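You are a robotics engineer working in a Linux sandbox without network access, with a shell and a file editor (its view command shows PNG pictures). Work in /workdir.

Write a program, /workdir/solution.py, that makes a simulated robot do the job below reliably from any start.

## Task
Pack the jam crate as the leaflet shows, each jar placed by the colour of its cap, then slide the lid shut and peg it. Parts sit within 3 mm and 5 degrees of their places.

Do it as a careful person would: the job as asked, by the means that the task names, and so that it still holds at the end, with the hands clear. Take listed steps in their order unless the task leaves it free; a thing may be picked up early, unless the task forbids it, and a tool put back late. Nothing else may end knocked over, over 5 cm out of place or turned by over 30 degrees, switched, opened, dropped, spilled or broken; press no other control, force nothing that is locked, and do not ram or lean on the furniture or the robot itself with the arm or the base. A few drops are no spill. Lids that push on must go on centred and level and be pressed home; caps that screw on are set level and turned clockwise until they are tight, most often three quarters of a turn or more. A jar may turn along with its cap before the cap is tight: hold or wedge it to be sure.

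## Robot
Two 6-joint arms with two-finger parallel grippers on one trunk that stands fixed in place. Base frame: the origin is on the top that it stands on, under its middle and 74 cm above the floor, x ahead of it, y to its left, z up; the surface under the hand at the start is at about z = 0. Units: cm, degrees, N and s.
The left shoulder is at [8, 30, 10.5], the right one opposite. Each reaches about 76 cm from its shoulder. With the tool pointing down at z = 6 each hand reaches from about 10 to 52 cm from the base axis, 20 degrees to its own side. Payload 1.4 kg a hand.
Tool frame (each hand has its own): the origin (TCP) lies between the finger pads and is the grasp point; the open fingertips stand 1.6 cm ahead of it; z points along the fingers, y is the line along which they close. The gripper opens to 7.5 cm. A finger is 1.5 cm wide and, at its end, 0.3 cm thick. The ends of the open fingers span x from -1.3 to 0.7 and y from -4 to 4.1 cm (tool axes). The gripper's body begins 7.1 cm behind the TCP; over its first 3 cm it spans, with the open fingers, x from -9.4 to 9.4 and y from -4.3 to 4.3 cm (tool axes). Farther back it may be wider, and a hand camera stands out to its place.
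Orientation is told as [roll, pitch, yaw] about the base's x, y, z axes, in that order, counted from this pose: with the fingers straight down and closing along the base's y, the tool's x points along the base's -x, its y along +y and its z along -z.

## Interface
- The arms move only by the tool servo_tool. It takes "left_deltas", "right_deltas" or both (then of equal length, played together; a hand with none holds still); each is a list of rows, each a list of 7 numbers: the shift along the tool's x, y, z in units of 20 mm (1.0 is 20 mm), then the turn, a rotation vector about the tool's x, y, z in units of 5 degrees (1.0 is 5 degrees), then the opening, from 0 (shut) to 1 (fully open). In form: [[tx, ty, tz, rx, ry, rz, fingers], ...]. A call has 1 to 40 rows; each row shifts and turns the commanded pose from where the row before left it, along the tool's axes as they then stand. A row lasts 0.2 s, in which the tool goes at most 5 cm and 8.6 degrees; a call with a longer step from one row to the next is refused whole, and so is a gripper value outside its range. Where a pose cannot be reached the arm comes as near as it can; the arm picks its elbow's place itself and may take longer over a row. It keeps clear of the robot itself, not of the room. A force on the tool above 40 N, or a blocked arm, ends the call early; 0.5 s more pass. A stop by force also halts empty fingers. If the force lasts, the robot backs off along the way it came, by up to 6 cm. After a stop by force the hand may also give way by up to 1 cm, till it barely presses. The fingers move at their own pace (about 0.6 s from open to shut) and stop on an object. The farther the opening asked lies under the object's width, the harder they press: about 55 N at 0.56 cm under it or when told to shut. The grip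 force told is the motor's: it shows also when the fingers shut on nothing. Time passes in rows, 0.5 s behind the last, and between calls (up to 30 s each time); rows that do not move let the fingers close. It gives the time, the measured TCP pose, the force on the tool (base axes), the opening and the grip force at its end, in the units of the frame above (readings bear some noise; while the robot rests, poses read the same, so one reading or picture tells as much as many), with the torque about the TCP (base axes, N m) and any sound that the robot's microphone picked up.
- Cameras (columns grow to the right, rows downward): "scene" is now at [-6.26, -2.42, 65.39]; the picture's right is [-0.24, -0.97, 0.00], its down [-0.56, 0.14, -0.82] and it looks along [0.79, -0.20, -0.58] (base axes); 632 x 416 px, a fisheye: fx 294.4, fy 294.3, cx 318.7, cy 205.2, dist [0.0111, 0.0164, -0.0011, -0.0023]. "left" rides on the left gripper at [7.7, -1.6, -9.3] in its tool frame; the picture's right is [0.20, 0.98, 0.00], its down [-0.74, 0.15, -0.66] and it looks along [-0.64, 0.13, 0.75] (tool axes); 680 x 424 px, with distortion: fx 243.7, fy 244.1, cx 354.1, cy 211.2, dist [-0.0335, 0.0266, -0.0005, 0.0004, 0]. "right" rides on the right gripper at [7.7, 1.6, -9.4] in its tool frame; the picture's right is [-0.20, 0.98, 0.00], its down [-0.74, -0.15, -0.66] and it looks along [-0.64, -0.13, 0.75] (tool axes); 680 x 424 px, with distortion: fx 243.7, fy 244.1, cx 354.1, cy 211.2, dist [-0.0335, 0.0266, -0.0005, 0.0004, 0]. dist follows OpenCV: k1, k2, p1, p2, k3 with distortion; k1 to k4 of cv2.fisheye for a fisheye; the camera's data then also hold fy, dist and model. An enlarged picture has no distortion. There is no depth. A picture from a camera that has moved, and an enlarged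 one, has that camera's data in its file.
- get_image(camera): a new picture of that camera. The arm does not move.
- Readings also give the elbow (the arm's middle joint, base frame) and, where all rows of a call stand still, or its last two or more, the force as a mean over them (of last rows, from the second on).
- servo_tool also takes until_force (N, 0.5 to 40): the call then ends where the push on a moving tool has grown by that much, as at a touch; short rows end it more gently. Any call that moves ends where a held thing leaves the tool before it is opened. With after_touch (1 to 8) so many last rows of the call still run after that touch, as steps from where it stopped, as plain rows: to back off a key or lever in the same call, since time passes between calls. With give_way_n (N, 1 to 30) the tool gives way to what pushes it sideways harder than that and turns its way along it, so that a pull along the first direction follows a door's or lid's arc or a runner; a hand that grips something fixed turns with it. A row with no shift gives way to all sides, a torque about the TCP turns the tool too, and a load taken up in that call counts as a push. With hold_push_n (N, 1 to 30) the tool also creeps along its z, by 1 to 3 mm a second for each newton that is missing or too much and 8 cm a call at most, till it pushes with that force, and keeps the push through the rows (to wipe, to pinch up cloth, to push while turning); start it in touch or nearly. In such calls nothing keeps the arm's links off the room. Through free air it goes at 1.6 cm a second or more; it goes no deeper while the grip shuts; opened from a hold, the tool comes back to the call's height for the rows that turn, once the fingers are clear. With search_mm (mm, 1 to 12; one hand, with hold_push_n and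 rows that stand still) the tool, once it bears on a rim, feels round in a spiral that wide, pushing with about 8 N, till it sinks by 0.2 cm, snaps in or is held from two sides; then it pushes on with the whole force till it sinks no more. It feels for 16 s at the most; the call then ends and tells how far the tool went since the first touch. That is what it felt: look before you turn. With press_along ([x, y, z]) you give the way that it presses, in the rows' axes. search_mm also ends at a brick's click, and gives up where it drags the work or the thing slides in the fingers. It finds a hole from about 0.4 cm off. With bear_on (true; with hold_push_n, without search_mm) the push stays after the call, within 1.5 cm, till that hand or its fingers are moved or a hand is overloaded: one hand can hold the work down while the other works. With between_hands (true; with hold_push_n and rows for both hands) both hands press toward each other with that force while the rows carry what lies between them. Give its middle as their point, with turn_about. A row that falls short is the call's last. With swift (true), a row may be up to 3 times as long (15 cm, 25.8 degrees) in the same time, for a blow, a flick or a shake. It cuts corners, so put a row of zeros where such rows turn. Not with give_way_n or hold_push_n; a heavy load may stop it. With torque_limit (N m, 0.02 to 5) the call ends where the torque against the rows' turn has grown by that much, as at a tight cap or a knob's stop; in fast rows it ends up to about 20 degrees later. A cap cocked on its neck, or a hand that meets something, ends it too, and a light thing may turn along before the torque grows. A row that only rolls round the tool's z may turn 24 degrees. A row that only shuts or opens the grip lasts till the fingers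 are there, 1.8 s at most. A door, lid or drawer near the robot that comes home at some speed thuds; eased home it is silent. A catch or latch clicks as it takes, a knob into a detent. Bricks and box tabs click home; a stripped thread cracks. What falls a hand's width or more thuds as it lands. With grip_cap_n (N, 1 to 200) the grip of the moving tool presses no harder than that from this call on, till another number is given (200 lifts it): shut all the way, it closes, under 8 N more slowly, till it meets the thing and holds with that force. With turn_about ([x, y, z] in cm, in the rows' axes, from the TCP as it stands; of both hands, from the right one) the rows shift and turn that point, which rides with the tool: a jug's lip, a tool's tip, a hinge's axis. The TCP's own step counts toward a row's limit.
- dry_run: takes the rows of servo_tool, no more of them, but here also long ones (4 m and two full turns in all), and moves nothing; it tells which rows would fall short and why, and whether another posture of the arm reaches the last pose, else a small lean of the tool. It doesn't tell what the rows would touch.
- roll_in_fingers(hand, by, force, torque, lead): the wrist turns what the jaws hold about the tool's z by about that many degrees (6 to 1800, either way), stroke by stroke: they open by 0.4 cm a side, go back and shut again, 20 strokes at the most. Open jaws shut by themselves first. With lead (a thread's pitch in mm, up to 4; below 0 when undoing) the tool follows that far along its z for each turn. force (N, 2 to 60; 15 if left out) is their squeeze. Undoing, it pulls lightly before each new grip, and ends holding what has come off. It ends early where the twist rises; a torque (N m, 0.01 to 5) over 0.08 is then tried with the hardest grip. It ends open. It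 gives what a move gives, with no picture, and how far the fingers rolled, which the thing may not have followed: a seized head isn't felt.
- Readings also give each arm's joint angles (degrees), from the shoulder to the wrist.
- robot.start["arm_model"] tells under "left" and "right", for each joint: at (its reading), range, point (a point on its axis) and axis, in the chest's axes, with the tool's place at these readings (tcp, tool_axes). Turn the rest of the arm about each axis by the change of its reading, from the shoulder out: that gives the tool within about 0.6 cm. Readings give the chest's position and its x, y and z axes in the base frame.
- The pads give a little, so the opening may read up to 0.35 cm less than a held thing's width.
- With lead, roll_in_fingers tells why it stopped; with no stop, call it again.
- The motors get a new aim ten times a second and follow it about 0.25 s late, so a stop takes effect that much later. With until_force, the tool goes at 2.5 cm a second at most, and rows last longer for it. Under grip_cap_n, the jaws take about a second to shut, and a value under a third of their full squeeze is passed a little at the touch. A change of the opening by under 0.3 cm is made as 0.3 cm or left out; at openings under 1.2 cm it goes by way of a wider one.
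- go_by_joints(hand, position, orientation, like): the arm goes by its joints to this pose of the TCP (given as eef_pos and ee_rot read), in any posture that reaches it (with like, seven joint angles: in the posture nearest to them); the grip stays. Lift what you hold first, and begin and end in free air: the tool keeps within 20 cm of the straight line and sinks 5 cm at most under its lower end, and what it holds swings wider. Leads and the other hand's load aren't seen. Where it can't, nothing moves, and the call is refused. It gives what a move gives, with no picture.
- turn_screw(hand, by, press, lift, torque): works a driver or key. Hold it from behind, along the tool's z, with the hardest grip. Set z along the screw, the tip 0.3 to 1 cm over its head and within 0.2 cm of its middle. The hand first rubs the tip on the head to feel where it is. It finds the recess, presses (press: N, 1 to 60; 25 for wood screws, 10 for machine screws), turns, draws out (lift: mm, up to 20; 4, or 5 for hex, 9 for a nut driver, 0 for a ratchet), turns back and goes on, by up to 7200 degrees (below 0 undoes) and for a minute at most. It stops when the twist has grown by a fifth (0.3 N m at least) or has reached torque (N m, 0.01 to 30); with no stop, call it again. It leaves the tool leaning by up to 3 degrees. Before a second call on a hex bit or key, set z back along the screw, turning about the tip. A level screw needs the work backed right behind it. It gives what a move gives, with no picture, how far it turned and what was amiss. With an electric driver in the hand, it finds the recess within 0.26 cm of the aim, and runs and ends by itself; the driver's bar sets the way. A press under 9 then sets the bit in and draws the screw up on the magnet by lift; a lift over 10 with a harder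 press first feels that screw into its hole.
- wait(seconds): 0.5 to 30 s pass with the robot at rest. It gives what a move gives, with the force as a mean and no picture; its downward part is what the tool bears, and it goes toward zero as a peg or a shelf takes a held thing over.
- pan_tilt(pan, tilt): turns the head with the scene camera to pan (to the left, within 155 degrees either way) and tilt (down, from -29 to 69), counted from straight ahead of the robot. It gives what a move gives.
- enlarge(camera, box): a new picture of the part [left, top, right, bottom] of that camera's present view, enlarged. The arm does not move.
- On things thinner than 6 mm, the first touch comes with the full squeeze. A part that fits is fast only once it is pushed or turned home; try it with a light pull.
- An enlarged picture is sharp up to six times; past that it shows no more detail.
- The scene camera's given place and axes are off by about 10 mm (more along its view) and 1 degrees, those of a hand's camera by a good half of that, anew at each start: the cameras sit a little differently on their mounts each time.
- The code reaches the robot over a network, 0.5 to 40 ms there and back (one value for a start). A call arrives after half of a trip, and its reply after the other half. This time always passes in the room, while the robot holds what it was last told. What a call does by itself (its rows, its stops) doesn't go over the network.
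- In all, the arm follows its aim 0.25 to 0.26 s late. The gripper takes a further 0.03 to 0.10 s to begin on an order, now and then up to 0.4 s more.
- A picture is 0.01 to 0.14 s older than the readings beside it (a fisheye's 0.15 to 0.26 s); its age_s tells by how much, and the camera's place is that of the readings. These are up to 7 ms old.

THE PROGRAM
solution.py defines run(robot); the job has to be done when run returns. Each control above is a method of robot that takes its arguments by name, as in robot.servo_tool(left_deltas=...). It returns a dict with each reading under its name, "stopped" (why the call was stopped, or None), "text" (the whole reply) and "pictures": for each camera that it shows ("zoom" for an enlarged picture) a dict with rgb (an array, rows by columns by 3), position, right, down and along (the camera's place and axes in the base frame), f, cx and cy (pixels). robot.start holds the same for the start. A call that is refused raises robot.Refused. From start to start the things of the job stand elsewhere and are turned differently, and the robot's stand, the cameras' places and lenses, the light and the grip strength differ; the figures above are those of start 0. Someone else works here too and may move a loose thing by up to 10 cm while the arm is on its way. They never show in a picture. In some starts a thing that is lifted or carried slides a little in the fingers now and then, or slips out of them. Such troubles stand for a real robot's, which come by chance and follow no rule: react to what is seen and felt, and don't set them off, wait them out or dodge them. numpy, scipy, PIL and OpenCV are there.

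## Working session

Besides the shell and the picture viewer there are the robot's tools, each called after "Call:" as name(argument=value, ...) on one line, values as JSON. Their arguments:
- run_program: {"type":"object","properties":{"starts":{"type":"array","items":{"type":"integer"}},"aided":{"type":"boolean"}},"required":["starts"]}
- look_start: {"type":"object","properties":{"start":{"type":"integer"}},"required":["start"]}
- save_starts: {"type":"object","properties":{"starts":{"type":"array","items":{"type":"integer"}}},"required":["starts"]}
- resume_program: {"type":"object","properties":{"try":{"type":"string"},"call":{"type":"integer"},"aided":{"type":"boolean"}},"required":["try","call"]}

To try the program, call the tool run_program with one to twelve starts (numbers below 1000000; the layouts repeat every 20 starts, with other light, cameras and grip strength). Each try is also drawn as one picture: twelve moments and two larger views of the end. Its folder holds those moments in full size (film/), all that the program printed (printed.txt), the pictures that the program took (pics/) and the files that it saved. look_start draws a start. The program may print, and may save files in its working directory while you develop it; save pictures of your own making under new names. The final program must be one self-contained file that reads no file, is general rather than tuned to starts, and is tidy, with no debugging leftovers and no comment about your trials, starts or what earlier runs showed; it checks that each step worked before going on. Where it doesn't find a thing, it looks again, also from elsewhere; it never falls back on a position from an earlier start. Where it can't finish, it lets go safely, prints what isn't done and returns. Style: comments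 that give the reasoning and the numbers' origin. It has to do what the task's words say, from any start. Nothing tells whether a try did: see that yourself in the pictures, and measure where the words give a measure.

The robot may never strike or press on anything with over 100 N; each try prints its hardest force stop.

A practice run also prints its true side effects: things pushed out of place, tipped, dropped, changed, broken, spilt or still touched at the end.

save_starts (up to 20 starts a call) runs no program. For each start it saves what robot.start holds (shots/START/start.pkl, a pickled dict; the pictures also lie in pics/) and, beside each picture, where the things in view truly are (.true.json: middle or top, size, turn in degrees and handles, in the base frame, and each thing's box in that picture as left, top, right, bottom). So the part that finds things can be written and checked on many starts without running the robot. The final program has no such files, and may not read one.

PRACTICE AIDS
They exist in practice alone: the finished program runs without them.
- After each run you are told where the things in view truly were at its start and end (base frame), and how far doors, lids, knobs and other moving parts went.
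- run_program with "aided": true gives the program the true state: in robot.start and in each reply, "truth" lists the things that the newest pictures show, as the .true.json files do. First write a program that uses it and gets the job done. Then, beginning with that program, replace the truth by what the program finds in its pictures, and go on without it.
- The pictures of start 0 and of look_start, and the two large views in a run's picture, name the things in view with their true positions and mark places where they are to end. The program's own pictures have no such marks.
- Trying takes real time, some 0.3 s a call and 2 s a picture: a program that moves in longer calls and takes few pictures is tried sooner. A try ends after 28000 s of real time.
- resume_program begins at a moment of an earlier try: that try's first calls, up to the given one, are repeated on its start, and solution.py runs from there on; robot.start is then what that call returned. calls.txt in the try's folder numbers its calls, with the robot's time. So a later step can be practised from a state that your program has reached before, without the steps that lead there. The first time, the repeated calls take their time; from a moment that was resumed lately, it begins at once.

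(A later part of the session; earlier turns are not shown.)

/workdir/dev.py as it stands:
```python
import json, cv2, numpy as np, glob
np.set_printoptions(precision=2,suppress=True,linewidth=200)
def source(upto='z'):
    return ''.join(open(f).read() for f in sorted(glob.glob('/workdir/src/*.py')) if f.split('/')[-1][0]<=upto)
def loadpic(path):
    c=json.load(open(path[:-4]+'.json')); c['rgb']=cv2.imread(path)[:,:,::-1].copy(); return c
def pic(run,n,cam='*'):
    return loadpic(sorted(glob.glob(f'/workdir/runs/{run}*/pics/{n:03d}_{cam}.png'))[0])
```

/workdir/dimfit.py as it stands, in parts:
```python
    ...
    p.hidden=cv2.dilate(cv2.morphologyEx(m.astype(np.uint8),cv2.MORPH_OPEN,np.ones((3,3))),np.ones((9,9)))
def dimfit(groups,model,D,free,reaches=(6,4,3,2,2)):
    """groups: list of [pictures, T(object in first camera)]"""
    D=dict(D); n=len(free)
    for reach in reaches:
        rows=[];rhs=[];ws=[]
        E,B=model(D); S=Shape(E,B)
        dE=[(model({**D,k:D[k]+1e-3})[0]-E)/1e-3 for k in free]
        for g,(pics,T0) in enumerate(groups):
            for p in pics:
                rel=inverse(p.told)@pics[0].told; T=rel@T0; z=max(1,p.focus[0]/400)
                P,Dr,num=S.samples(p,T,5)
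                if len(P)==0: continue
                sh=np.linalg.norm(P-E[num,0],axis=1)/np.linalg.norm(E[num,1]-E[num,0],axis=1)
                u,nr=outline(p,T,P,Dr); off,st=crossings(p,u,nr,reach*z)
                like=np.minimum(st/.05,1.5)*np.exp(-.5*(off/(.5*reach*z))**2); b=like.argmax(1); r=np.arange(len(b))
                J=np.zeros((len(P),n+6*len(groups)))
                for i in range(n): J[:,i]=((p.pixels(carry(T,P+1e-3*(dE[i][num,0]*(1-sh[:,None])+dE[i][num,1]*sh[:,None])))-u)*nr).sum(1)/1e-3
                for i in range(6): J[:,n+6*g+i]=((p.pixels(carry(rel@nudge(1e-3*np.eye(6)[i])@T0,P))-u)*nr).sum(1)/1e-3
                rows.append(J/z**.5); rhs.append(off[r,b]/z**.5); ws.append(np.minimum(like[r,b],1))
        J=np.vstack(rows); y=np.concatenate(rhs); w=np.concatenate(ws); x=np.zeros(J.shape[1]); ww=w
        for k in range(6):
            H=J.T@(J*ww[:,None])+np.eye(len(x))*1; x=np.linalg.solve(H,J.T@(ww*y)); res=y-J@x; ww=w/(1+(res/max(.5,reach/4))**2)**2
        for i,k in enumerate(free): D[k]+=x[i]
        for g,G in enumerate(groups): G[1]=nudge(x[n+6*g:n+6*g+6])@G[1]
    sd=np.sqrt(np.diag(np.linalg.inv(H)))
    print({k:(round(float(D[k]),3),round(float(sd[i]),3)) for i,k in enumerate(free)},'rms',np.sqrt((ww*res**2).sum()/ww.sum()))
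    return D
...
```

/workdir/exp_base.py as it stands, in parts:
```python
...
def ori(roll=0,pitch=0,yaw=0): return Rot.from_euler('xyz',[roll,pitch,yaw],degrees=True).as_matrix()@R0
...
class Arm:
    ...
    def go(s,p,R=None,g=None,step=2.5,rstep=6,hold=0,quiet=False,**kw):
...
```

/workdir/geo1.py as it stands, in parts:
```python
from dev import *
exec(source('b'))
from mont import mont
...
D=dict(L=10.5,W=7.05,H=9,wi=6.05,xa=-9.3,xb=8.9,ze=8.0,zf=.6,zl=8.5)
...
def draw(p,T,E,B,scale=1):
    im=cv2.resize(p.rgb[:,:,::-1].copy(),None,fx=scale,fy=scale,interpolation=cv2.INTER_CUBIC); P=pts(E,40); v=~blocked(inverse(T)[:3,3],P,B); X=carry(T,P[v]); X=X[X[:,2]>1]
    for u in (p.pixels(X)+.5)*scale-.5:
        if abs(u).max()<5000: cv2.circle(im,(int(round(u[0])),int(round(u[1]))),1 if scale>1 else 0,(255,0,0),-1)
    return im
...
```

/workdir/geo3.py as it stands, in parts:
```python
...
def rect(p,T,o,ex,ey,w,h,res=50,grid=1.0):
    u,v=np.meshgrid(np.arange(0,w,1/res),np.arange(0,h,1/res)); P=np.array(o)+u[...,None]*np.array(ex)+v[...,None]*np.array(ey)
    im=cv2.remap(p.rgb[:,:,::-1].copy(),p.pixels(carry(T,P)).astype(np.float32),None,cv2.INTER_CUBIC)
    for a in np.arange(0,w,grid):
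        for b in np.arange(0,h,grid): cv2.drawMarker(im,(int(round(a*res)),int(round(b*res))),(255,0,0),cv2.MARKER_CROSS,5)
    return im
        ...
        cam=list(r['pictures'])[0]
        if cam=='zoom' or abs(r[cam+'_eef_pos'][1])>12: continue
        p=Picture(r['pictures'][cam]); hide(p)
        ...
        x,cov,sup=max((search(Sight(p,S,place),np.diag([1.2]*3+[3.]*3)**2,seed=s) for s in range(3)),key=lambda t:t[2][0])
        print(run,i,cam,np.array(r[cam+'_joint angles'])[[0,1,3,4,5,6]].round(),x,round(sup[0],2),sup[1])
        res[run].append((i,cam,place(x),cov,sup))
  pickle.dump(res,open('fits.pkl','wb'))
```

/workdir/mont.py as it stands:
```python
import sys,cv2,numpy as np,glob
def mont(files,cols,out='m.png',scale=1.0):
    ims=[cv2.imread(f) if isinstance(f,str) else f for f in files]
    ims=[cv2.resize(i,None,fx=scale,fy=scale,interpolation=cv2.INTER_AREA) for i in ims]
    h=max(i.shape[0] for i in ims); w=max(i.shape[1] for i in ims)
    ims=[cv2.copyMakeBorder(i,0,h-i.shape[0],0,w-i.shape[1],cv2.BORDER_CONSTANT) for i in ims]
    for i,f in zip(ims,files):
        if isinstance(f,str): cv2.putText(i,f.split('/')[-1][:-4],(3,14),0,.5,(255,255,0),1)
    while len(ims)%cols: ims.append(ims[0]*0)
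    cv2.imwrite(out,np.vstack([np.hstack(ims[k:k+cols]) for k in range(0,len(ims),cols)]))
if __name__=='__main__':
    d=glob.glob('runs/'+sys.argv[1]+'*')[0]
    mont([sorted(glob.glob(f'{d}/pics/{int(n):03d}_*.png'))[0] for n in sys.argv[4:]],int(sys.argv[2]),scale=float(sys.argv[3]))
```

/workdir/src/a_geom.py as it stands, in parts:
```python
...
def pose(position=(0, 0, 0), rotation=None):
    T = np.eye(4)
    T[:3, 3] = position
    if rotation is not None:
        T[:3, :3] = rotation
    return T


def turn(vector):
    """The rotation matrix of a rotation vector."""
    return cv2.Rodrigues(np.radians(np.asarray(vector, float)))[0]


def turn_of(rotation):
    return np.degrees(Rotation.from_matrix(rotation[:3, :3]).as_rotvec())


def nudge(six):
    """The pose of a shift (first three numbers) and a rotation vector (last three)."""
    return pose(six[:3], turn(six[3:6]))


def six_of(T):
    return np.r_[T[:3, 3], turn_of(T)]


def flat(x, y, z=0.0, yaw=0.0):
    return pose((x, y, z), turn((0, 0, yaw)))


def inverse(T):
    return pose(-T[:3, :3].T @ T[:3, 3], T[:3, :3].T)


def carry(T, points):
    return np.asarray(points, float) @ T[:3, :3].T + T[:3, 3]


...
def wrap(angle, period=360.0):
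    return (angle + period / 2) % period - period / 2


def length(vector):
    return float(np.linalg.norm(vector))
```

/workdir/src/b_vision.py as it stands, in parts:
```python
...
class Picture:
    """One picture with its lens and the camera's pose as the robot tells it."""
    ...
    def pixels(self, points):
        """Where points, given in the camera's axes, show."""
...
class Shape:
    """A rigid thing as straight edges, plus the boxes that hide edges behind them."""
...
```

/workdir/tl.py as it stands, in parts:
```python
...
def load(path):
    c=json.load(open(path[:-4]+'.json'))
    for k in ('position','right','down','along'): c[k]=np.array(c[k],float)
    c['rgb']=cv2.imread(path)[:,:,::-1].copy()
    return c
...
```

```bash
cd /workdir; cat > src/c_kin.py <<'EOF'


# ---------------------------------------------------------------- arm geometry

DOWN = np.diag([-1.0, 1.0, -1.0])  # the tool's axes when it points straight down


def tool_pose(position, heading=0.0, lean=0.0):
    """The tool pointing down, turned by heading, its fingers swung forward (away from its camera) by lean."""
    return pose(position, turn((0, 0, heading)) @ turn((0, -lean, 0)) @ DOWN)


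class Chain:
    """One arm's joints, from robot.start["arm_model"]."""

    def __init__(self, start, side):
        model = start["arm_model"][side]
        self.real = [i for i, axis in enumerate(model["axis"]) if length(axis) > 0.5]
        chest = pose(start["chest position"], np.array(start["chest axes"], float).T)
        self.rest = np.array(model["at"], float)[self.real]
        self.limits = np.array(model["range"], float)[self.real]
        self.points = carry(chest, np.array(model["point"])[self.real])
        axes = np.array(model["axis"], float)[self.real] @ chest[:3, :3].T
        self.axes = axes / np.linalg.norm(axes, axis=1, keepdims=True)
        self.tool = chest @ pose(model["tcp"], Rotation.from_matrix(np.array(model["tool_axes"]).T).as_matrix())
        self.foot = self.points[0, :2]

    def forward(self, angles):
        """The tool's pose, and each joint's axis and a point on it."""
        T, axes, points = np.eye(4), [], []
        for axis, point, change in zip(self.axes, self.points, angles - self.rest):
            axes.append(T[:3, :3] @ axis)
            points.append(carry(T, point))
            rotation = turn(axis * change)
            T = T @ pose(point - rotation @ point, rotation)
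        return T @ self.tool, np.array(axes), np.array(points)

    def solve(self, T, guess=None):
        """Joint angles for a pose, or None. A turn of one degree counts like 0.3 cm."""
        angles = (self.rest if guess is None else guess).copy()
        for _ in range(80):
            now, axes, points = self.forward(angles)
            miss = np.r_[T[:3, 3] - now[:3, 3], 0.3 * turn_of(T @ inverse(now))]
            if length(miss) < 1e-3:
                return angles
            slopes = np.vstack([np.radians(np.cross(axes, now[:3, 3] - points).T), 0.3 * axes.T])
            step = np.linalg.solve(slopes.T @ slopes + 1e-5 * np.eye(6), slopes.T @ miss)
            angles += step * min(1, 20 / np.abs(step).max())
        return None

    def room(self, T, guess=None):
        """Degrees left to the nearest joint limit at this pose; below 0 where it is out of reach."""
        angles = self.solve(T, guess)
        if angles is None:
            return -90.0
        angles[-1] = wrap(angles[-1])
        return float(np.minimum(angles - self.limits[:, 0], self.limits[:, 1] - angles).min())

    def bearing(self, point):
        """The direction from the arm's foot to a point."""
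        return float(np.degrees(np.arctan2(point[1] - self.foot[1], point[0] - self.foot[0])))
EOF
sed -i "s/exec(source('b'))/exec(source('c'))/" geo1.py
python3 - <<'EOF'
import re
s=open('/workdir/geo3.py').read()
s=s.replace("if cam=='zoom' or abs(r[cam+'_eef_pos'][1])>12: continue","""if cam=='zoom': continue
        ch=Chain(log[0],cam); mount=inverse(ch.tool)@Picture(log[0]['pictures'][cam]).told; tool=Picture(r['pictures'][cam]).told@inverse(mount); q=ch.solve(tool)
        if abs(tool[1,3])>12: continue""").replace("np.array(r[cam+'_joint angles'])[[0,1,3,4,5,6]].round()","q.round()").replace("(i,cam,place(x),cov,sup)","(i,cam,place(x),cov,sup,q,tool,mount)")
open('/workdir/geo3.py','w').write(s)
EOF
python3 geo3.py | cut -c10-
```

```text
3 1 right [59. 13. 81. 79. 97. 49.] [-0.44  0.44  1.83  3.52 -4.13 -1.15] 0.92 651
3 3 right [ 83.   6.  97.  73. 115.  80.] [-0.71 -0.06  2.68  1.53 -4.13 -3.56] 0.86 375
3 6 right [ 69.   9.  87.  77. 106.  66.] [-0.47  0.15  2.2   2.32 -4.27 -2.55] 0.87 533
3 7 right [56. 12. 79. 81. 92. 24.] [-0.54  0.2   1.17  4.4  -3.02  0.17] 0.9 515
3 8 right [52. 13. 78. 76. 86. -9.] [-0.51 -0.24  0.52  4.81 -1.28  2.28] 0.91 498
3 9 right [ 53.  26.  69.  83.  84. -38.] [-0.42 -0.75  0.2   3.61 -0.05  4.17] 0.86 531
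3 10 right [ 40.  21.  69.  81.  67. -59.] [ 0.25 -0.81  0.16  2.06 -0.07  5.35] 0.95 495
3 11 right [56. 18. 70. 74. 90. 10.] [-0.91 -0.11  0.94  4.93 -2.32  0.98] 0.97 471
3 12 right [59. 21. 71. 86. 93. 72.] [ 0.21  0.65  2.4   1.57 -4.97 -1.28] 0.92 582
3 13 right [ 60.  13.  73.  77. 104.  41.] [-0.7  -0.02  1.79  4.08 -3.38 -1.6 ] 0.96 456
3 14 right [ 50.  24.  66.  85.  78. -78.] [ 0.47 -1.4   0.26  0.92  0.93  5.07] 0.87 516
3 15 right [ 50.  26.  66.  85.  87. -19.] [-0.57 -0.29  0.61  4.18 -0.54  2.88] 0.9 566
3 16 right [55. 21. 72. 81. 95. 47.] [-0.38  0.43  1.8   3.5  -4.34 -0.98] 0.88 573
3 24 left [ 73.   1.  97.  76. 109.  71.] [ 0.19 -0.59 -0.68 -1.3  -0.41 -1.25] 0.92 398
3 25 left [59.  2. 92. 78. 95. 29.] [-0.16 -0.49 -0.45 -1.95  0.03 -0.18] 0.95 395
3 26 left [53.  3. 91. 72. 88. -6.] [-0.26 -0.21 -0.15 -1.84  0.62  0.77] 0.92 459
3 27 left [ 54.  14.  84.  77.  87. -35.] [-0.01  0.13  0.03 -1.1   1.36  0.86] 0.94 509
3 28 left [ 39.   8.  84.  76.  69. -58.] [ 0.14  0.33  0.1  -0.33  0.86  1.52] 0.98 467
3 29 left [59.  7. 84. 69. 94. 13.] [-0.19 -0.32 -0.25 -1.74  0.3   0.22] 0.97 479
3 30 left [62. 10. 84. 84. 95. 82.] [ 0.4  -0.71 -0.6  -1.27 -0.82 -1.27] 0.96 376
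3 31 left [ 64.   4.  84.  78. 110.  52.] [-0.04 -0.59 -0.67 -1.76 -0.14 -0.89] 0.94 442
3 32 left [ 50.  12.  82.  84.  81. -79.] [0.43 0.56 0.16 0.15 1.11 1.18] 0.97 510
3 33 left [ 51.  15.  82.  83.  90. -20.] [-0.19 -0.05 -0.02 -1.65  0.84  0.68] 0.93 463
19 1 right [59. 13. 81. 79. 97. 48.] [ 0.15  0.37  1.72  2.74 -0.38 -1.14] 0.92 594
19 3 right [ 83.   6.  97.  73. 116.  80.] [-0.13 -0.04  2.13  1.78 -0.87 -2.98] 0.93 298
19 6 right [ 69.   9.  87.  77. 106.  67.] [ 0.13  0.14  1.84  2.18 -0.7  -2.31] 0.96 458
19 7 right [56. 13. 79. 81. 92. 25.] [ 0.21  0.16  1.42  2.77  0.34 -0.41] 0.93 480
19 8 right [52. 13. 79. 76. 86. -8.] [ 0.22 -0.    1.19  2.51  1.48  0.72] 0.91 486
19 9 right [ 53.  26.  69.  83.  84. -38.] [ 0.21 -0.33  1.18  1.17  1.83  1.71] 0.93 511
19 10 right [ 40.  20.  70.  81.  67. -59.] [ 0.58 -0.27  1.21  0.26  1.71  2.17] 0.95 461
19 11 right [57. 18. 70. 74. 91. 10.] [-0.04  0.1   1.37  3.06  0.78  0.12] 0.99 490
19 12 right [60. 21. 71. 88. 93. 75.] [ 0.53  0.46  2.02  1.65 -1.33 -1.6 ] 0.96 546
19 13 right [ 61.  13.  73.  78. 105.  45.] [ 0.06  0.05  1.73  2.91 -0.03 -1.52] 0.95 454
19 14 right [ 50.  23.  68.  88.  78. -79.] [ 0.63 -0.59  1.32 -0.72  2.08  1.92] 0.92 505
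19 15 right [ 50.  26.  68.  87.  87. -20.] [ 0.21 -0.04  1.31  1.77  1.88  1.22] 0.9 503
19 16 right [55. 20. 74. 81. 95. 46.] [ 0.24  0.33  1.74  2.7  -0.53 -1.15] 0.9 578
19 24 left [ 72.   0.  98.  75. 108.  71.] [ 0.93  0.37 -0.25 -1.19 -0.53  1.63] 0.9 387
19 25 left [58.  2. 92. 77. 95. 28.] [ 0.79  0.51 -0.48 -0.21  0.21  2.29] 0.9 405
19 26 left [53.  2. 91. 72. 89. -6.] [ 0.77  0.67 -0.65  0.9   0.28  2.39] 0.91 445
19 27 left [ 54.  14.  84.  77.  87. -35.] [ 0.93  0.89 -0.73  1.86  0.16  1.72] 0.92 480
19 28 left [ 39.   8.  84.  76.  69. -58.] [ 0.79  0.94 -0.69  2.46 -0.42  1.41] 0.96 449
19 29 left [59.  7. 84. 69. 94. 12.] [ 1.26  0.59 -0.67  0.33 -0.23  1.88] 0.89 474
19 30 left [62. 10. 84. 84. 95. 82.] [ 0.62  0.32 -0.36 -1.68 -0.38  1.45] 0.9 406
19 31 left [ 64.   4.  84.  78. 110.  52.] [ 0.95  0.34 -0.41 -0.95 -0.21  1.88] 0.89 433
19 32 left [ 50.  12.  82.  84.  81. -79.] [ 1.02  1.04 -0.71  2.51 -1.03  0.93] 0.92 489
19 33 left [ 51.  15.  82.  83.  90. -20.] [ 0.81  0.87 -0.64  1.22 -0.01  2.05] 0.88 426
```

```bash
cd /workdir; cat > geo4.py <<'EOF'
from geo3 import *
from scipy.optimize import least_squares
res=pickle.load(open('fits.pkl','rb'))
for run,C in (('005_start3',flat(27.9,1.6,0,176)),('005_start19',flat(28.3,2.0,0,177))):
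    log=pickle.load(open(f'runs/{run}/log.pkl','rb'))
    for side in ('right','left'):
        ch=Chain(log[0],side); obs=[o for o in res[run] if o[1]==side]
        def f(x,raw=False):
            out=[]
            for i,cam,T,cov,sup,q,tool,mount in obs:
                t,ax,pt=ch.forward(q)
                com=carry(t,[0,0,-14])
                tau=np.einsum('ij,ij->i',ax,np.cross(com-pt,[0,0,-1.]))/10
                true=ch.forward(q+x[:6]+tau*x[15:21])[0]
                camT=true@mount@nudge(x[6:12])
                seen=C@flat(x[12],x[13],0,x[14])@inverse(T)@inverse(mount@nudge(x[6:12]))
                out.append(np.r_[seen[:3,3]-true[:3,3],turn_of(seen@inverse(true))])
            out=np.array(out)
            if raw: return out
            return np.r_[(out/[.1,.1,.1,.3,.3,.3]).ravel(),x[:6]/2,x[6:9]/.4,x[9:12]/.5,x[12:14]/.03,x[14]/.3,x[15:21]/SAG]
        for SAG in (1e-3,1):
            x=least_squares(f,np.zeros(21)).x
            print(run,side,'dq',x[:6],'mount',x[6:12],'sag',x[15:],'\n   rms',f(x,True).std(0))
        if run.endswith('t3') and side=='right': print(f(x,True))
EOF
python3 geo4.py
```

```text
005_start3 right dq [-2.43  1.25  0.82  2.56 -1.23  0.63] mount [ 0.33  0.25  0.93  0.2  -0.13 -0.18] sag [ 0. -0.  0.  0.  0. -0.] 
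   rms [0.15 0.1  0.12 0.13 0.23 0.15]
005_start3 right dq [-2.39  2.45 -2.27  2.69 -1.17  0.63] mount [ 0.29  0.18  0.94  0.42 -0.1  -0.14] sag [-0.   -0.36  1.17 -0.23  0.6  -0.21] 
   rms [0.15 0.1  0.07 0.11 0.19 0.15]
[[ 0.02  0.02  0.03  0.01  0.01 -0.06]
 [ 0.31 -0.19 -0.15 -0.14  0.33  0.07]
 [ 0.02 -0.03 -0.02 -0.02  0.04  0.16]
 [-0.18  0.    0.01  0.03 -0.24  0.11]
 [-0.18 -0.02  0.08  0.01 -0.04  0.13]
 [ 0.16 -0.13  0.06 -0.13 -0.07 -0.37]
 [-0.07  0.18  0.1  -0.11  0.35  0.07]
 [-0.08 -0.06 -0.    0.05  0.14  0.08]
 [ 0.14  0.13 -0.03 -0.12 -0.26 -0.16]
 [-0.03  0.04 -0.07  0.05  0.24  0.17]
 [ 0.26  0.12  0.08 -0.07 -0.06  0.02]
 [ 0.    0.1   0.01  0.15 -0.18  0.03]
 [-0.08  0.08 -0.01 -0.3   0.   -0.13]]
005_start3 left dq [ 1.46 -0.55  0.72 -1.51  0.98  0.89] mount [ 0.51 -0.03 -0.36 -0.32  0.36  0.02] sag [-0.  0.  0.  0.  0.  0.] 
   rms [0.07 0.05 0.08 0.14 0.15 0.14]
005_start3 left dq [ 1.45 -0.58  0.15 -1.48  0.98  0.89] mount [ 0.51 -0.06 -0.36 -0.2   0.38  0.04] sag [-0.    0.01  0.2   0.15  0.39  0.02] 
   rms [0.07 0.05 0.07 0.12 0.15 0.14]
005_start19 right dq [-1.26  0.55  1.08  0.76 -1.72 -1.03] mount [ 0.78  0.4   1.29  0.04  0.3  -0.13] sag [-0. -0.  0.  0.  0. -0.] 
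   rms [0.09 0.07 0.1  0.13 0.16 0.13]
005_start19 right dq [-1.24  1.35 -1.33  0.95 -1.67 -1.03] mount [ 0.76  0.31  1.31  0.27  0.32 -0.1 ] sag [-0.   -0.24  0.88  0.12  0.65 -0.06] 
   rms [0.09 0.07 0.06 0.1  0.12 0.13]
005_start19 left dq [ 0.49  0.45 -0.53  0.75  1.8  -1.21] mount [ 0.61  0.57 -0.57  0.4  -0.02 -0.19] sag [-0. -0.  0.  0.  0. -0.] 
   rms [0.07 0.14 0.07 0.22 0.14 0.16]
005_start19 left dq [ 0.5   0.99 -1.04  0.9   1.82 -1.19] mount [ 0.62  0.51 -0.56  0.52 -0.03 -0.2 ] sag [-0.   -0.19  0.13  0.4   0.38 -0.01] 
   rms [0.07 0.13 0.06 0.23 0.14 0.16]
```

```bash
cd /workdir
cat exp_base.py > solution.py; cat >> solution.py <<'EOF'
LOG=[]
def shot(robot,cam):
    r=robot.get_image(camera=cam); LOG.append(r); return r
def zoom(robot,cam,u,v,half):
    u=np.clip(u,half*1.6,680-half*1.6); v=np.clip(v,half,424-half)
    LOG.append(robot.enlarge(camera=cam,box=[int(u-half*1.6),int(v-half),int(u+half*1.6),int(v+half)]))
def run(robot):
    a=Arm(robot,'right'); b=Arm(robot,'left')
    a.go([33,-28,16],ori(pitch=-10),quiet=True); b.go([33,30,16],ori(pitch=-10),quiet=True)
    b.go([22,20,16],ori(pitch=-10),quiet=True)
    a.go([18,-14,14],ori(pitch=-0,yaw=20),quiet=True)
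    for g in (1,.5,0):
        a.go(a.p,g=g,hold=4); print(a.r['right_finger_gap']); shot(robot,'right'); zoom(robot,'right',354,240,100)
    a.go([19,-6,17],ori(pitch=-40,yaw=90),g=1)
    b.go([19,12,14],ori(pitch=0,yaw=-90),g=0.65,hold=3)
    r=shot(robot,'right');  zoom(robot,'right',354,190,90); print(b.r['left_finger_gap'])
    b.go([19,12,14],ori(pitch=0,yaw=0),g=0.65,hold=3)
    r=shot(robot,'right');  zoom(robot,'right',354,190,90)
    b.go([19,12,14],ori(pitch=0,yaw=35),g=0.65,hold=3)
    r=shot(robot,'right');  zoom(robot,'right',354,190,90)
    pickle.dump([robot.start]+LOG,open('log.pkl','wb'))
EOF
```

```text
(no output)
```

Call:
run_program(starts=[0])

```text
start 0: the program ran to its end; ended at 27 s after 23 calls; force stops 0; side effects: none; picture: runs/006_start0/film.png
truly, at the start (base frame, cm): jam crate middle [37.3, 1.9, 4.5], turned -94.0 degrees; long divider middle [44.0, -25.0, 3.0], turned -90.0 degrees; short divider middle [38.5, -18.2, 3.0], turned -90.0 degrees; short divider middle [38.5, -31.8, 3.0], turned -90.0 degrees; strawberry jam jar middle [31.2, 21.9, 3.8], turned -123.0 degrees; quince jam jar middle [39.7, 31.0, 3.8], turned -109.0 degrees; plum jam jar middle [22.4, 21.7, 3.8], turned -95.0 degrees; gooseberry jam jar middle [40.0, 22.2, 3.8], turned -81.0 degrees; apricot jam jar middle [22.1, 30.5, 3.8], turned -67.0 degrees; blueberry jam jar middle [30.9, 30.7, 3.8], turned -53.0 degrees; sliding lid middle [28.0, -22.8, 3.0], turned -90.0 degrees; lid peg middle [27.5, -35.8, 2.3], turned -90.0 degrees; green tray middle [33.5, -25.0, 1.1], turned -90.0 degrees; green tray middle [31.1, 26.3, 0.8], turned -88.0 degrees; yellow t-shirt middle [43.7, 53.6, 3.4], its own corners (two of the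 hem, then the upper outer ends) [[43.7, 46.7, 0.2], [43.7, 52.4, 0.1], [53.0, 56.5, 0.1], [35.5, 47.7, 0.5]], the middle of its top edge [44.2, 62.7, 0.2], 21% lying open; jam crate leaflet middle [59.2, 8.4, 13.3], turned -88.0 degrees
truly, at the end (base frame, cm): jam crate middle [37.3, 1.9, 4.5], turned -94.0 degrees; strawberry jam jar middle [31.2, 21.9, 3.8], turned -123.0 degrees; quince jam jar middle [39.7, 31.0, 3.8], turned -109.0 degrees; plum jam jar middle [22.4, 21.7, 3.8], turned -95.0 degrees; gooseberry jam jar middle [40.0, 22.2, 3.8], turned -81.0 degrees; apricot jam jar middle [22.1, 30.5, 3.8], turned -67.0 degrees; blueberry jam jar middle [30.9, 30.7, 3.8], turned -53.0 degrees; sliding lid middle [28.0, -22.8, 3.0], turned -90.0 degrees; lid peg middle [27.5, -35.8, 2.3], turned -90.0 degrees; green tray middle [31.1, 26.3, 0.8], turned -88.0 degrees; green tray middle [33.5, -25.0, 1.1], turned -90.0 degrees; jam crate leaflet middle [59.2, 8.4, 13.3], turned -88.0 degrees
right t 8.4 cmd [ 18. -14.  14.] [ 0.  0. 20.] err [0.37 0.12 0.29] [ 0.75 -0.9   0.2 ] F [1.2, -1.4, 1.2] None []
7.49
right t 10.2 cmd [ 18. -14.  14.] [ 0.  0. 20.] err [0.27 0.2  0.29] [ 0.66 -0.93  0.4 ] F [1.8, -1.0, 1.3] None []
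3.8
right t 12.2 cmd [ 18. -14.  14.] [ 0.  0. 20.] err [0.25 0.21 0.28] [ 0.63 -0.84  0.2 ] F [0.1, 0.2, 1.8] None []
0.0
right t 15.6 cmd [19. -6. 17.] [ -0. -40.  90.] err [ 0.   -0.03  0.17] [-0.5   0.08 -0.64] F [3.0, 2.0, 3.6] None []
left t 20.0 cmd [19. 12. 14.] [  0.   0. -90.] err [ 0.1   0.16 -0.08] [ 0.1 -0.3  0.5] F [-1.1, 3.1, -2.2] None []
4.88
left t 24.2 cmd [19. 12. 14.] [0. 0. 0.] err [ 0.1  -0.23 -0.03] [-0.  -0.2 -0.5] F [1.7, -2.5, 2.5] None []
left t 26.6 cmd [19. 12. 14.] [ 0.  0. 35.] err [ 0.21 -0.29  0.07] [-0.24 -0.53 -0.5 ] F [1.5, -2.2, 0.6] None []
```

```bash
cd /workdir; d=$(ls -d runs/* | tail -1); n=$(ls $d/pics/*.png | xargs -n1 basename | cut -c1-3 | tail -12 | tr '\n' ' '); echo $n; set -- $n; python3 mont.py 006 2 1 $1 $5 $7 $8 $9 ${10}
```

```text
007 008 010 011 014 015 019 020 022 023 026 027
```

View /workdir/m.png

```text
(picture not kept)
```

```bash
cd /workdir; cat > geo5.py <<'EOF'
from geo3 import *
out=[]
for n,yaw,ex in ((20,-90,(0,1,0)),(23,0,(1,0,0))):
    p=Picture(pic('006',n)); T=inverse(p.told)@tool_pose([19,12,14],yaw)
    o=-8*np.array(ex)+[0,0,-8]
    out.append(rect(p,T,o,ex,(0,0,1),16,13,40))
fits=pickle.load(open('fits.pkl','rb'))['005_start3']; log=pickle.load(open('runs/005_start3/log.pkl','rb'))
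def zT(i,j):
    T=[f for f in fits if f[0]==i][0][2]; p0=Picture(log[i]['pictures']['right']); p=Picture(log[j]['pictures']['zoom']); return p,inverse(p.told)@p0.told@T
p,T=zT(1,2); out.append(rect(p,T,(-8.8,-2,5.5),(0,1,0),(0,0,-1),4,5.5,90,.5))
p,T=zT(3,4); out.append(rect(p,T,(10.5,-7.5,9.5),(0,1,0),(0,0,-1),3.5,3,160,.5))
mont(out,2)
EOF
python3 geo5.py
```

```text
(no output)
```

View /workdir/m.png

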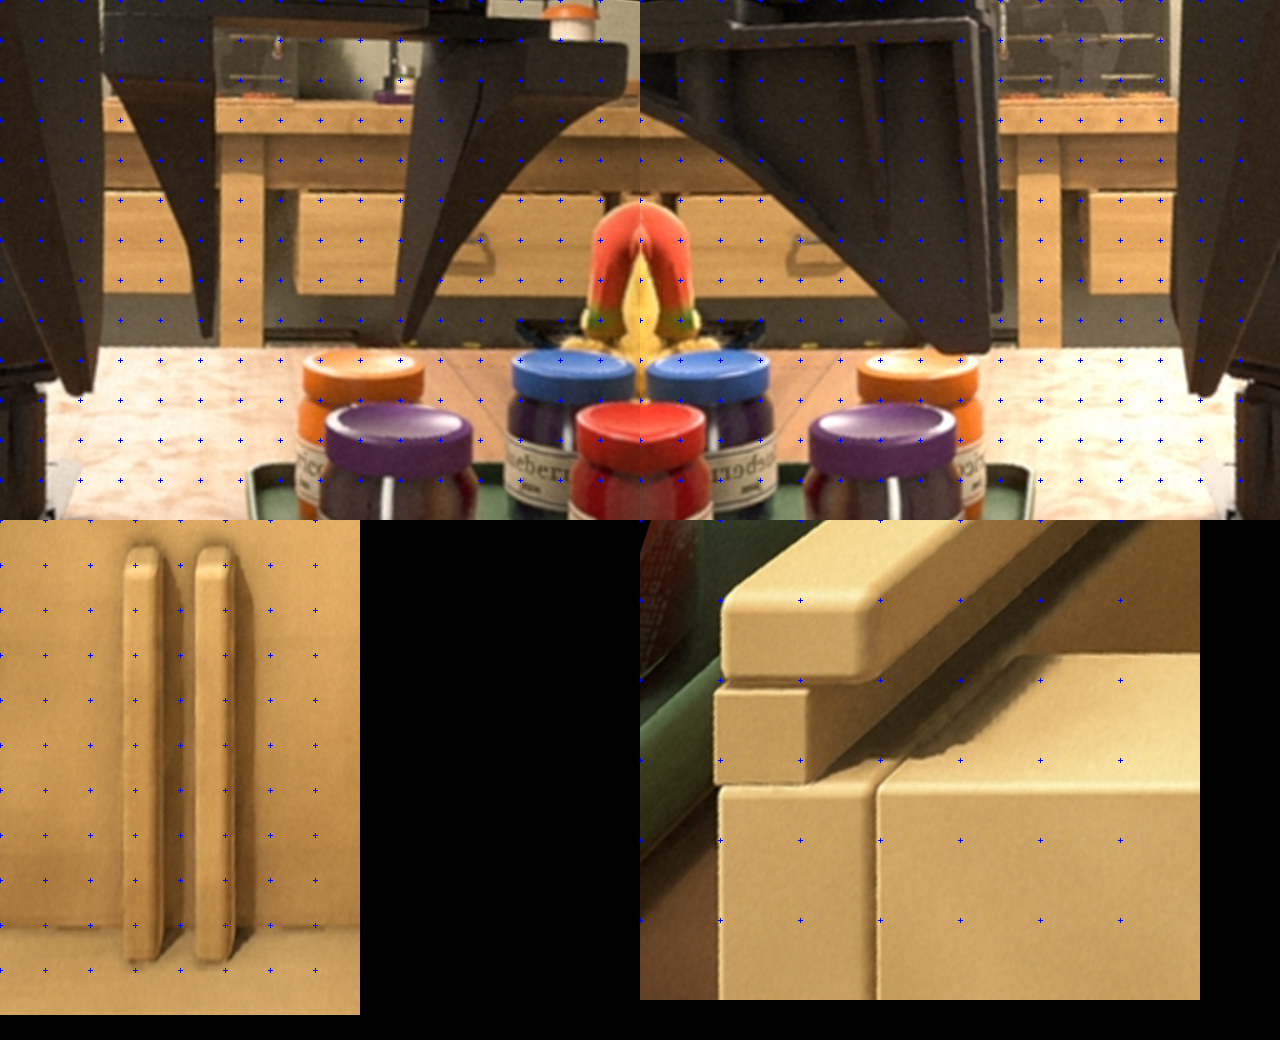

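```bash
cd /workdir
python3 - <<'EOF'
s=open('/workdir/dimfit.py').read()
s=s.replace("""        E,B=model(D); S=Shape(E,B)
        dE=[(model({**D,k:D[k]+1e-3})[0]-E)/1e-3 for k in free]
""","").replace("""            for p in pics:
""","""            for p in pics:
                Dp={**D,**getattr(p,'extra',{})}; E,B=model(Dp); S=Shape(E,B)
                dE=[(model({**Dp,k:D[k]+1e-3})[0]-E)/1e-3 for k in free]
""").replace("reaches=(6,4,3,2,2)):","reaches=(6,4,3,2,2),pri=None):").replace("H=J.T@(J*ww[:,None])+np.eye(len(x))*1; x=np.linalg.solve(H,J.T@(ww*y));","H=J.T@(J*ww[:,None])+np.diag(pw); x=np.linalg.solve(H,J.T@(ww*y)-pw*px);")
s=s.replace("        for k in range(6):\n","""        pw=np.ones(len(x)); px=np.zeros(len(x))
        if pri:
            for g,G in enumerate(groups): pw[n+6*g:n+6*g+6]=pri[1]; px[n+6*g:n+6*g+6]=six_of(G[1]@inverse(pri[0][g]))
        for k in range(6):
""")
open('/workdir/dimfit.py','w').write(s)
EOF
cat > geo6.py <<'EOF'
from dimfit import *
import pickle
ZI=[1.6,0.6,-0.6,-2.1]; ZO=[1.6,0.6,-0.6,-1.5,-2.5,-3.7,-4.9]
F=dict(xi0=-.8,xi1=-1.7,xi2=-2.7,xi3=-4.3,yi=0,xo=.7,xs=0.0,t0=.3,t1=.45,t2=.65,t3=.95,t4=1.4,t5=2.0,t6=2.6,zt=1.6,g=7.5,zs=-4.9)
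def fing(d):
    E=[]
    for s in (1,-1):
        h=d['g']/2; zi=[d['zt']]+ZI[1:]; zo=[d['zt']]+ZO[1:-1]+[d['zs']]
        I=[(d[f'xi{k}'],s*(h+d['yi']),z) for k,z in enumerate(zi)]
        O=[(d['xo']+d['xs']*(1.6-z),s*(h+d[f't{k}']),z) for k,z in enumerate(zo)]
        if d['g']>3.7: E+=list(zip(I[:-1],I[1:]))+[((d['xo'],s*(h+d['yi']),d['zt']),I[0])]
        E+=list(zip(O[:-1],O[1:]))+[((d['xo'],s*(h+d['yi']),d['zt']),O[0])]
    return np.array(E,float),np.zeros((0,2,3))
if __name__=='__main__':
    st=pickle.load(open('runs/006_start0/log.pkl','rb'))[0]
    mount=inverse(Chain(st,'right').tool)@Picture(st['pictures']['right']).told; print(six_of(mount))
    out=[]
    for n,g in ((8,7.49),(11,3.8),(15,0.0)):
        p=Picture(pic('006',n)); out.append(draw(p,inverse(mount),*fing({**F,'g':g})))
    p=Picture(pic('006',7)); out.append(draw(p,inverse(mount),*fing(F)))
    mont(out,2)
EOF
python3 geo6.py
```

```text
[  7.88   1.54  -9.31 -29.59 -36.16  96.86]
```

View /workdir/m.png

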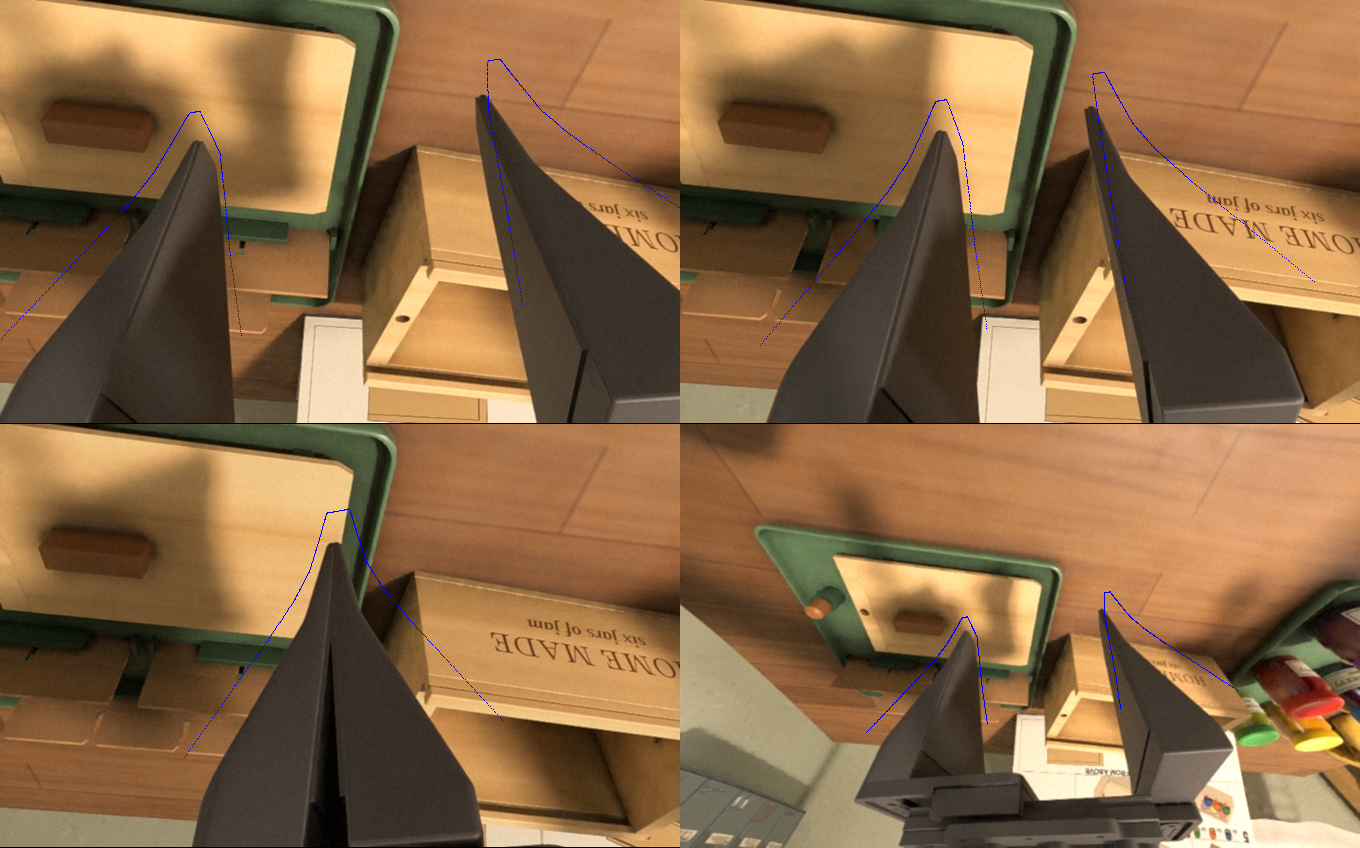

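```bash
cd /workdir; cat > geo7.py <<'EOF'
from geo6 import *
ZI[:]=[1.6,0.6,-0.6,-2.1,-3.5]
F=dict(xi0=-.8,xi1=-1.7,xi2=-2.7,xi3=-4.3,xi4=-6,yi=0,ys=0.03,xo=.7,xs=0.0,t0=.2,t1=.4,t2=.6,t3=.95,t4=1.4,t5=1.95,t6=2.5,zt=1.6,g=7.5,zs=-4.9)
def fing(d):
    E=[]
    for s in (1,-1):
        h=d['g']/2; zi=[d['zt']]+ZI[1:]; zo=[d['zt']]+ZO[1:-1]+[d['zs']]
        I=[(d[f'xi{k}'],s*(h+d['yi']+d['ys']*(1.6-z)),z) for k,z in enumerate(zi)]
        O=[(d['xo']+d['xs']*(1.6-z),s*(h+d[f't{k}']),z) for k,z in enumerate(zo)]
        tip=(d['xo'],s*(h+d['yi']),d['zt'])
        if d['g']>3.7: E+=list(zip(I[:-1],I[1:]))+[(tip,I[0])]
        E+=list(zip(O[:-1],O[1:]))+[(tip,O[0])]
        if s*d['side']>0: E+=[(O[-1],(O[-1][0],O[-1][1],O[-1][2]-.5)),((O[-1][0],s*(h+.6),O[-1][2]-d['zc']),(O[-1][0],O[-1][1]-.2*s,O[-1][2]-d['zc']))]
    return np.array(E,float),np.zeros((0,2,3))
F.update(side=1,zc=.5)
if __name__=='__main__':
    st=pickle.load(open('runs/006_start0/log.pkl','rb'))[0]
    mount=inverse(Chain(st,'right').tool)@Picture(st['pictures']['right']).told
    ps=[]
    for n,g in ((7,7.49),(10,3.8),(14,0.0),(8,7.49),(11,3.8),(15,0.0)):
        p=Picture(pic('006',n)); p.extra={'g':g}; p.told=np.eye(4); ps.append(p)
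    # landmarks: tips and shoulder, read off the enlarged pictures
    L=[(3,(481,96),1,0),(3,(198,142),-1,0),(4,(409,106),1,0),(4,(261,131),-1,0),(5,(334,119),1,0),(4,(606,349),1,6),(5,(471,357),1,6),(4,(449,175),1,2),(5,(372,205),1,2),(5,(205,368),-1,6),(4,(104,370),-1,6)]
    from scipy.optimize import least_squares
    def f(x):
        T=nudge(x[:6])@inverse(mount); P={0:np.array([.7,.1,1.6]),6:x[6:9],2:x[9:12]}
        return np.r_[np.concatenate([ps[i].pixels(carry(T,(P[k]+[0,ps[i].extra['g']/2,0])*[1,s,1]))-u for i,u,s,k in L])/2,x[:3]/.6,x[3:6]/.5]
    r=least_squares(f,np.r_[np.zeros(6),.7,2.6,-4.9,.7,.6,-.6]); print(r.x,r.fun)
    F.update(t6=r.x[7],zs=r.x[8],xs=(r.x[6]-.7)/(1.6-r.x[8]))
    for k in (3,4,5): F[f't{k}']=np.interp(-ZO[k],[-r.x[11],-r.x[8]],[r.x[10],r.x[7]])
    groups=[[ps,nudge(r.x[:6])@inverse(mount)]]
    F=dimfit(groups,fing,F,'xi0 xi1 xi2 xi3 xi4 ys xs t0 t1 t2 t3 t4 t5 t6 zs zc'.split(),(6,5,4,3,2,2),pri=([inverse(mount)],1/np.array([.6]*3+[.5]*3)**2))
    print(six_of(groups[0][1]@mount))
    mont([draw(p,groups[0][1],*fing({**F,**p.extra})) for p in ps[3:]+ps[:1]],2); pickle.dump((F,groups[0][1]),open('F.pkl','wb'))
EOF
python3 geo7.py
```

```text
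[-0.23  0.83  0.25  0.13  0.64  1.16  0.15  2.46 -4.67 -0.27  0.71 -0.33] [ 2.98  0.41 -0.56 -1.45  1.94  0.8   0.6  -0.71  2.84 -0.36 -5.3  -3.2   2.62 -2.67  0.61  5.   -0.63 -5.11 -2.55  2.36  0.09  5.01 -0.38  1.39  0.41  0.25  1.28  2.33]
{'xi0': (-0.403, 0.083), 'xi1': (-1.568, 0.061), 'xi2': (-2.589, 0.063), 'xi3': (-3.841, 0.085), 'xi4': (-4.993, 0.115), 'ys': (0.039, 0.002), 'xs': (0.03, 0.009), 't0': (0.266, 0.018), 't1': (0.423, 0.012), 't2': (0.596, 0.012), 't3': (0.796, 0.012), 't4': (1.177, 0.013), 't5': (1.625, 0.014), 't6': (2.33, 0.009), 'zs': (-5.477, 0.037), 'zc': (0.324, 0.024)} rms 0.23274154059438532
[-0.08  0.75  0.66 -0.16 -0.25  0.23]
```

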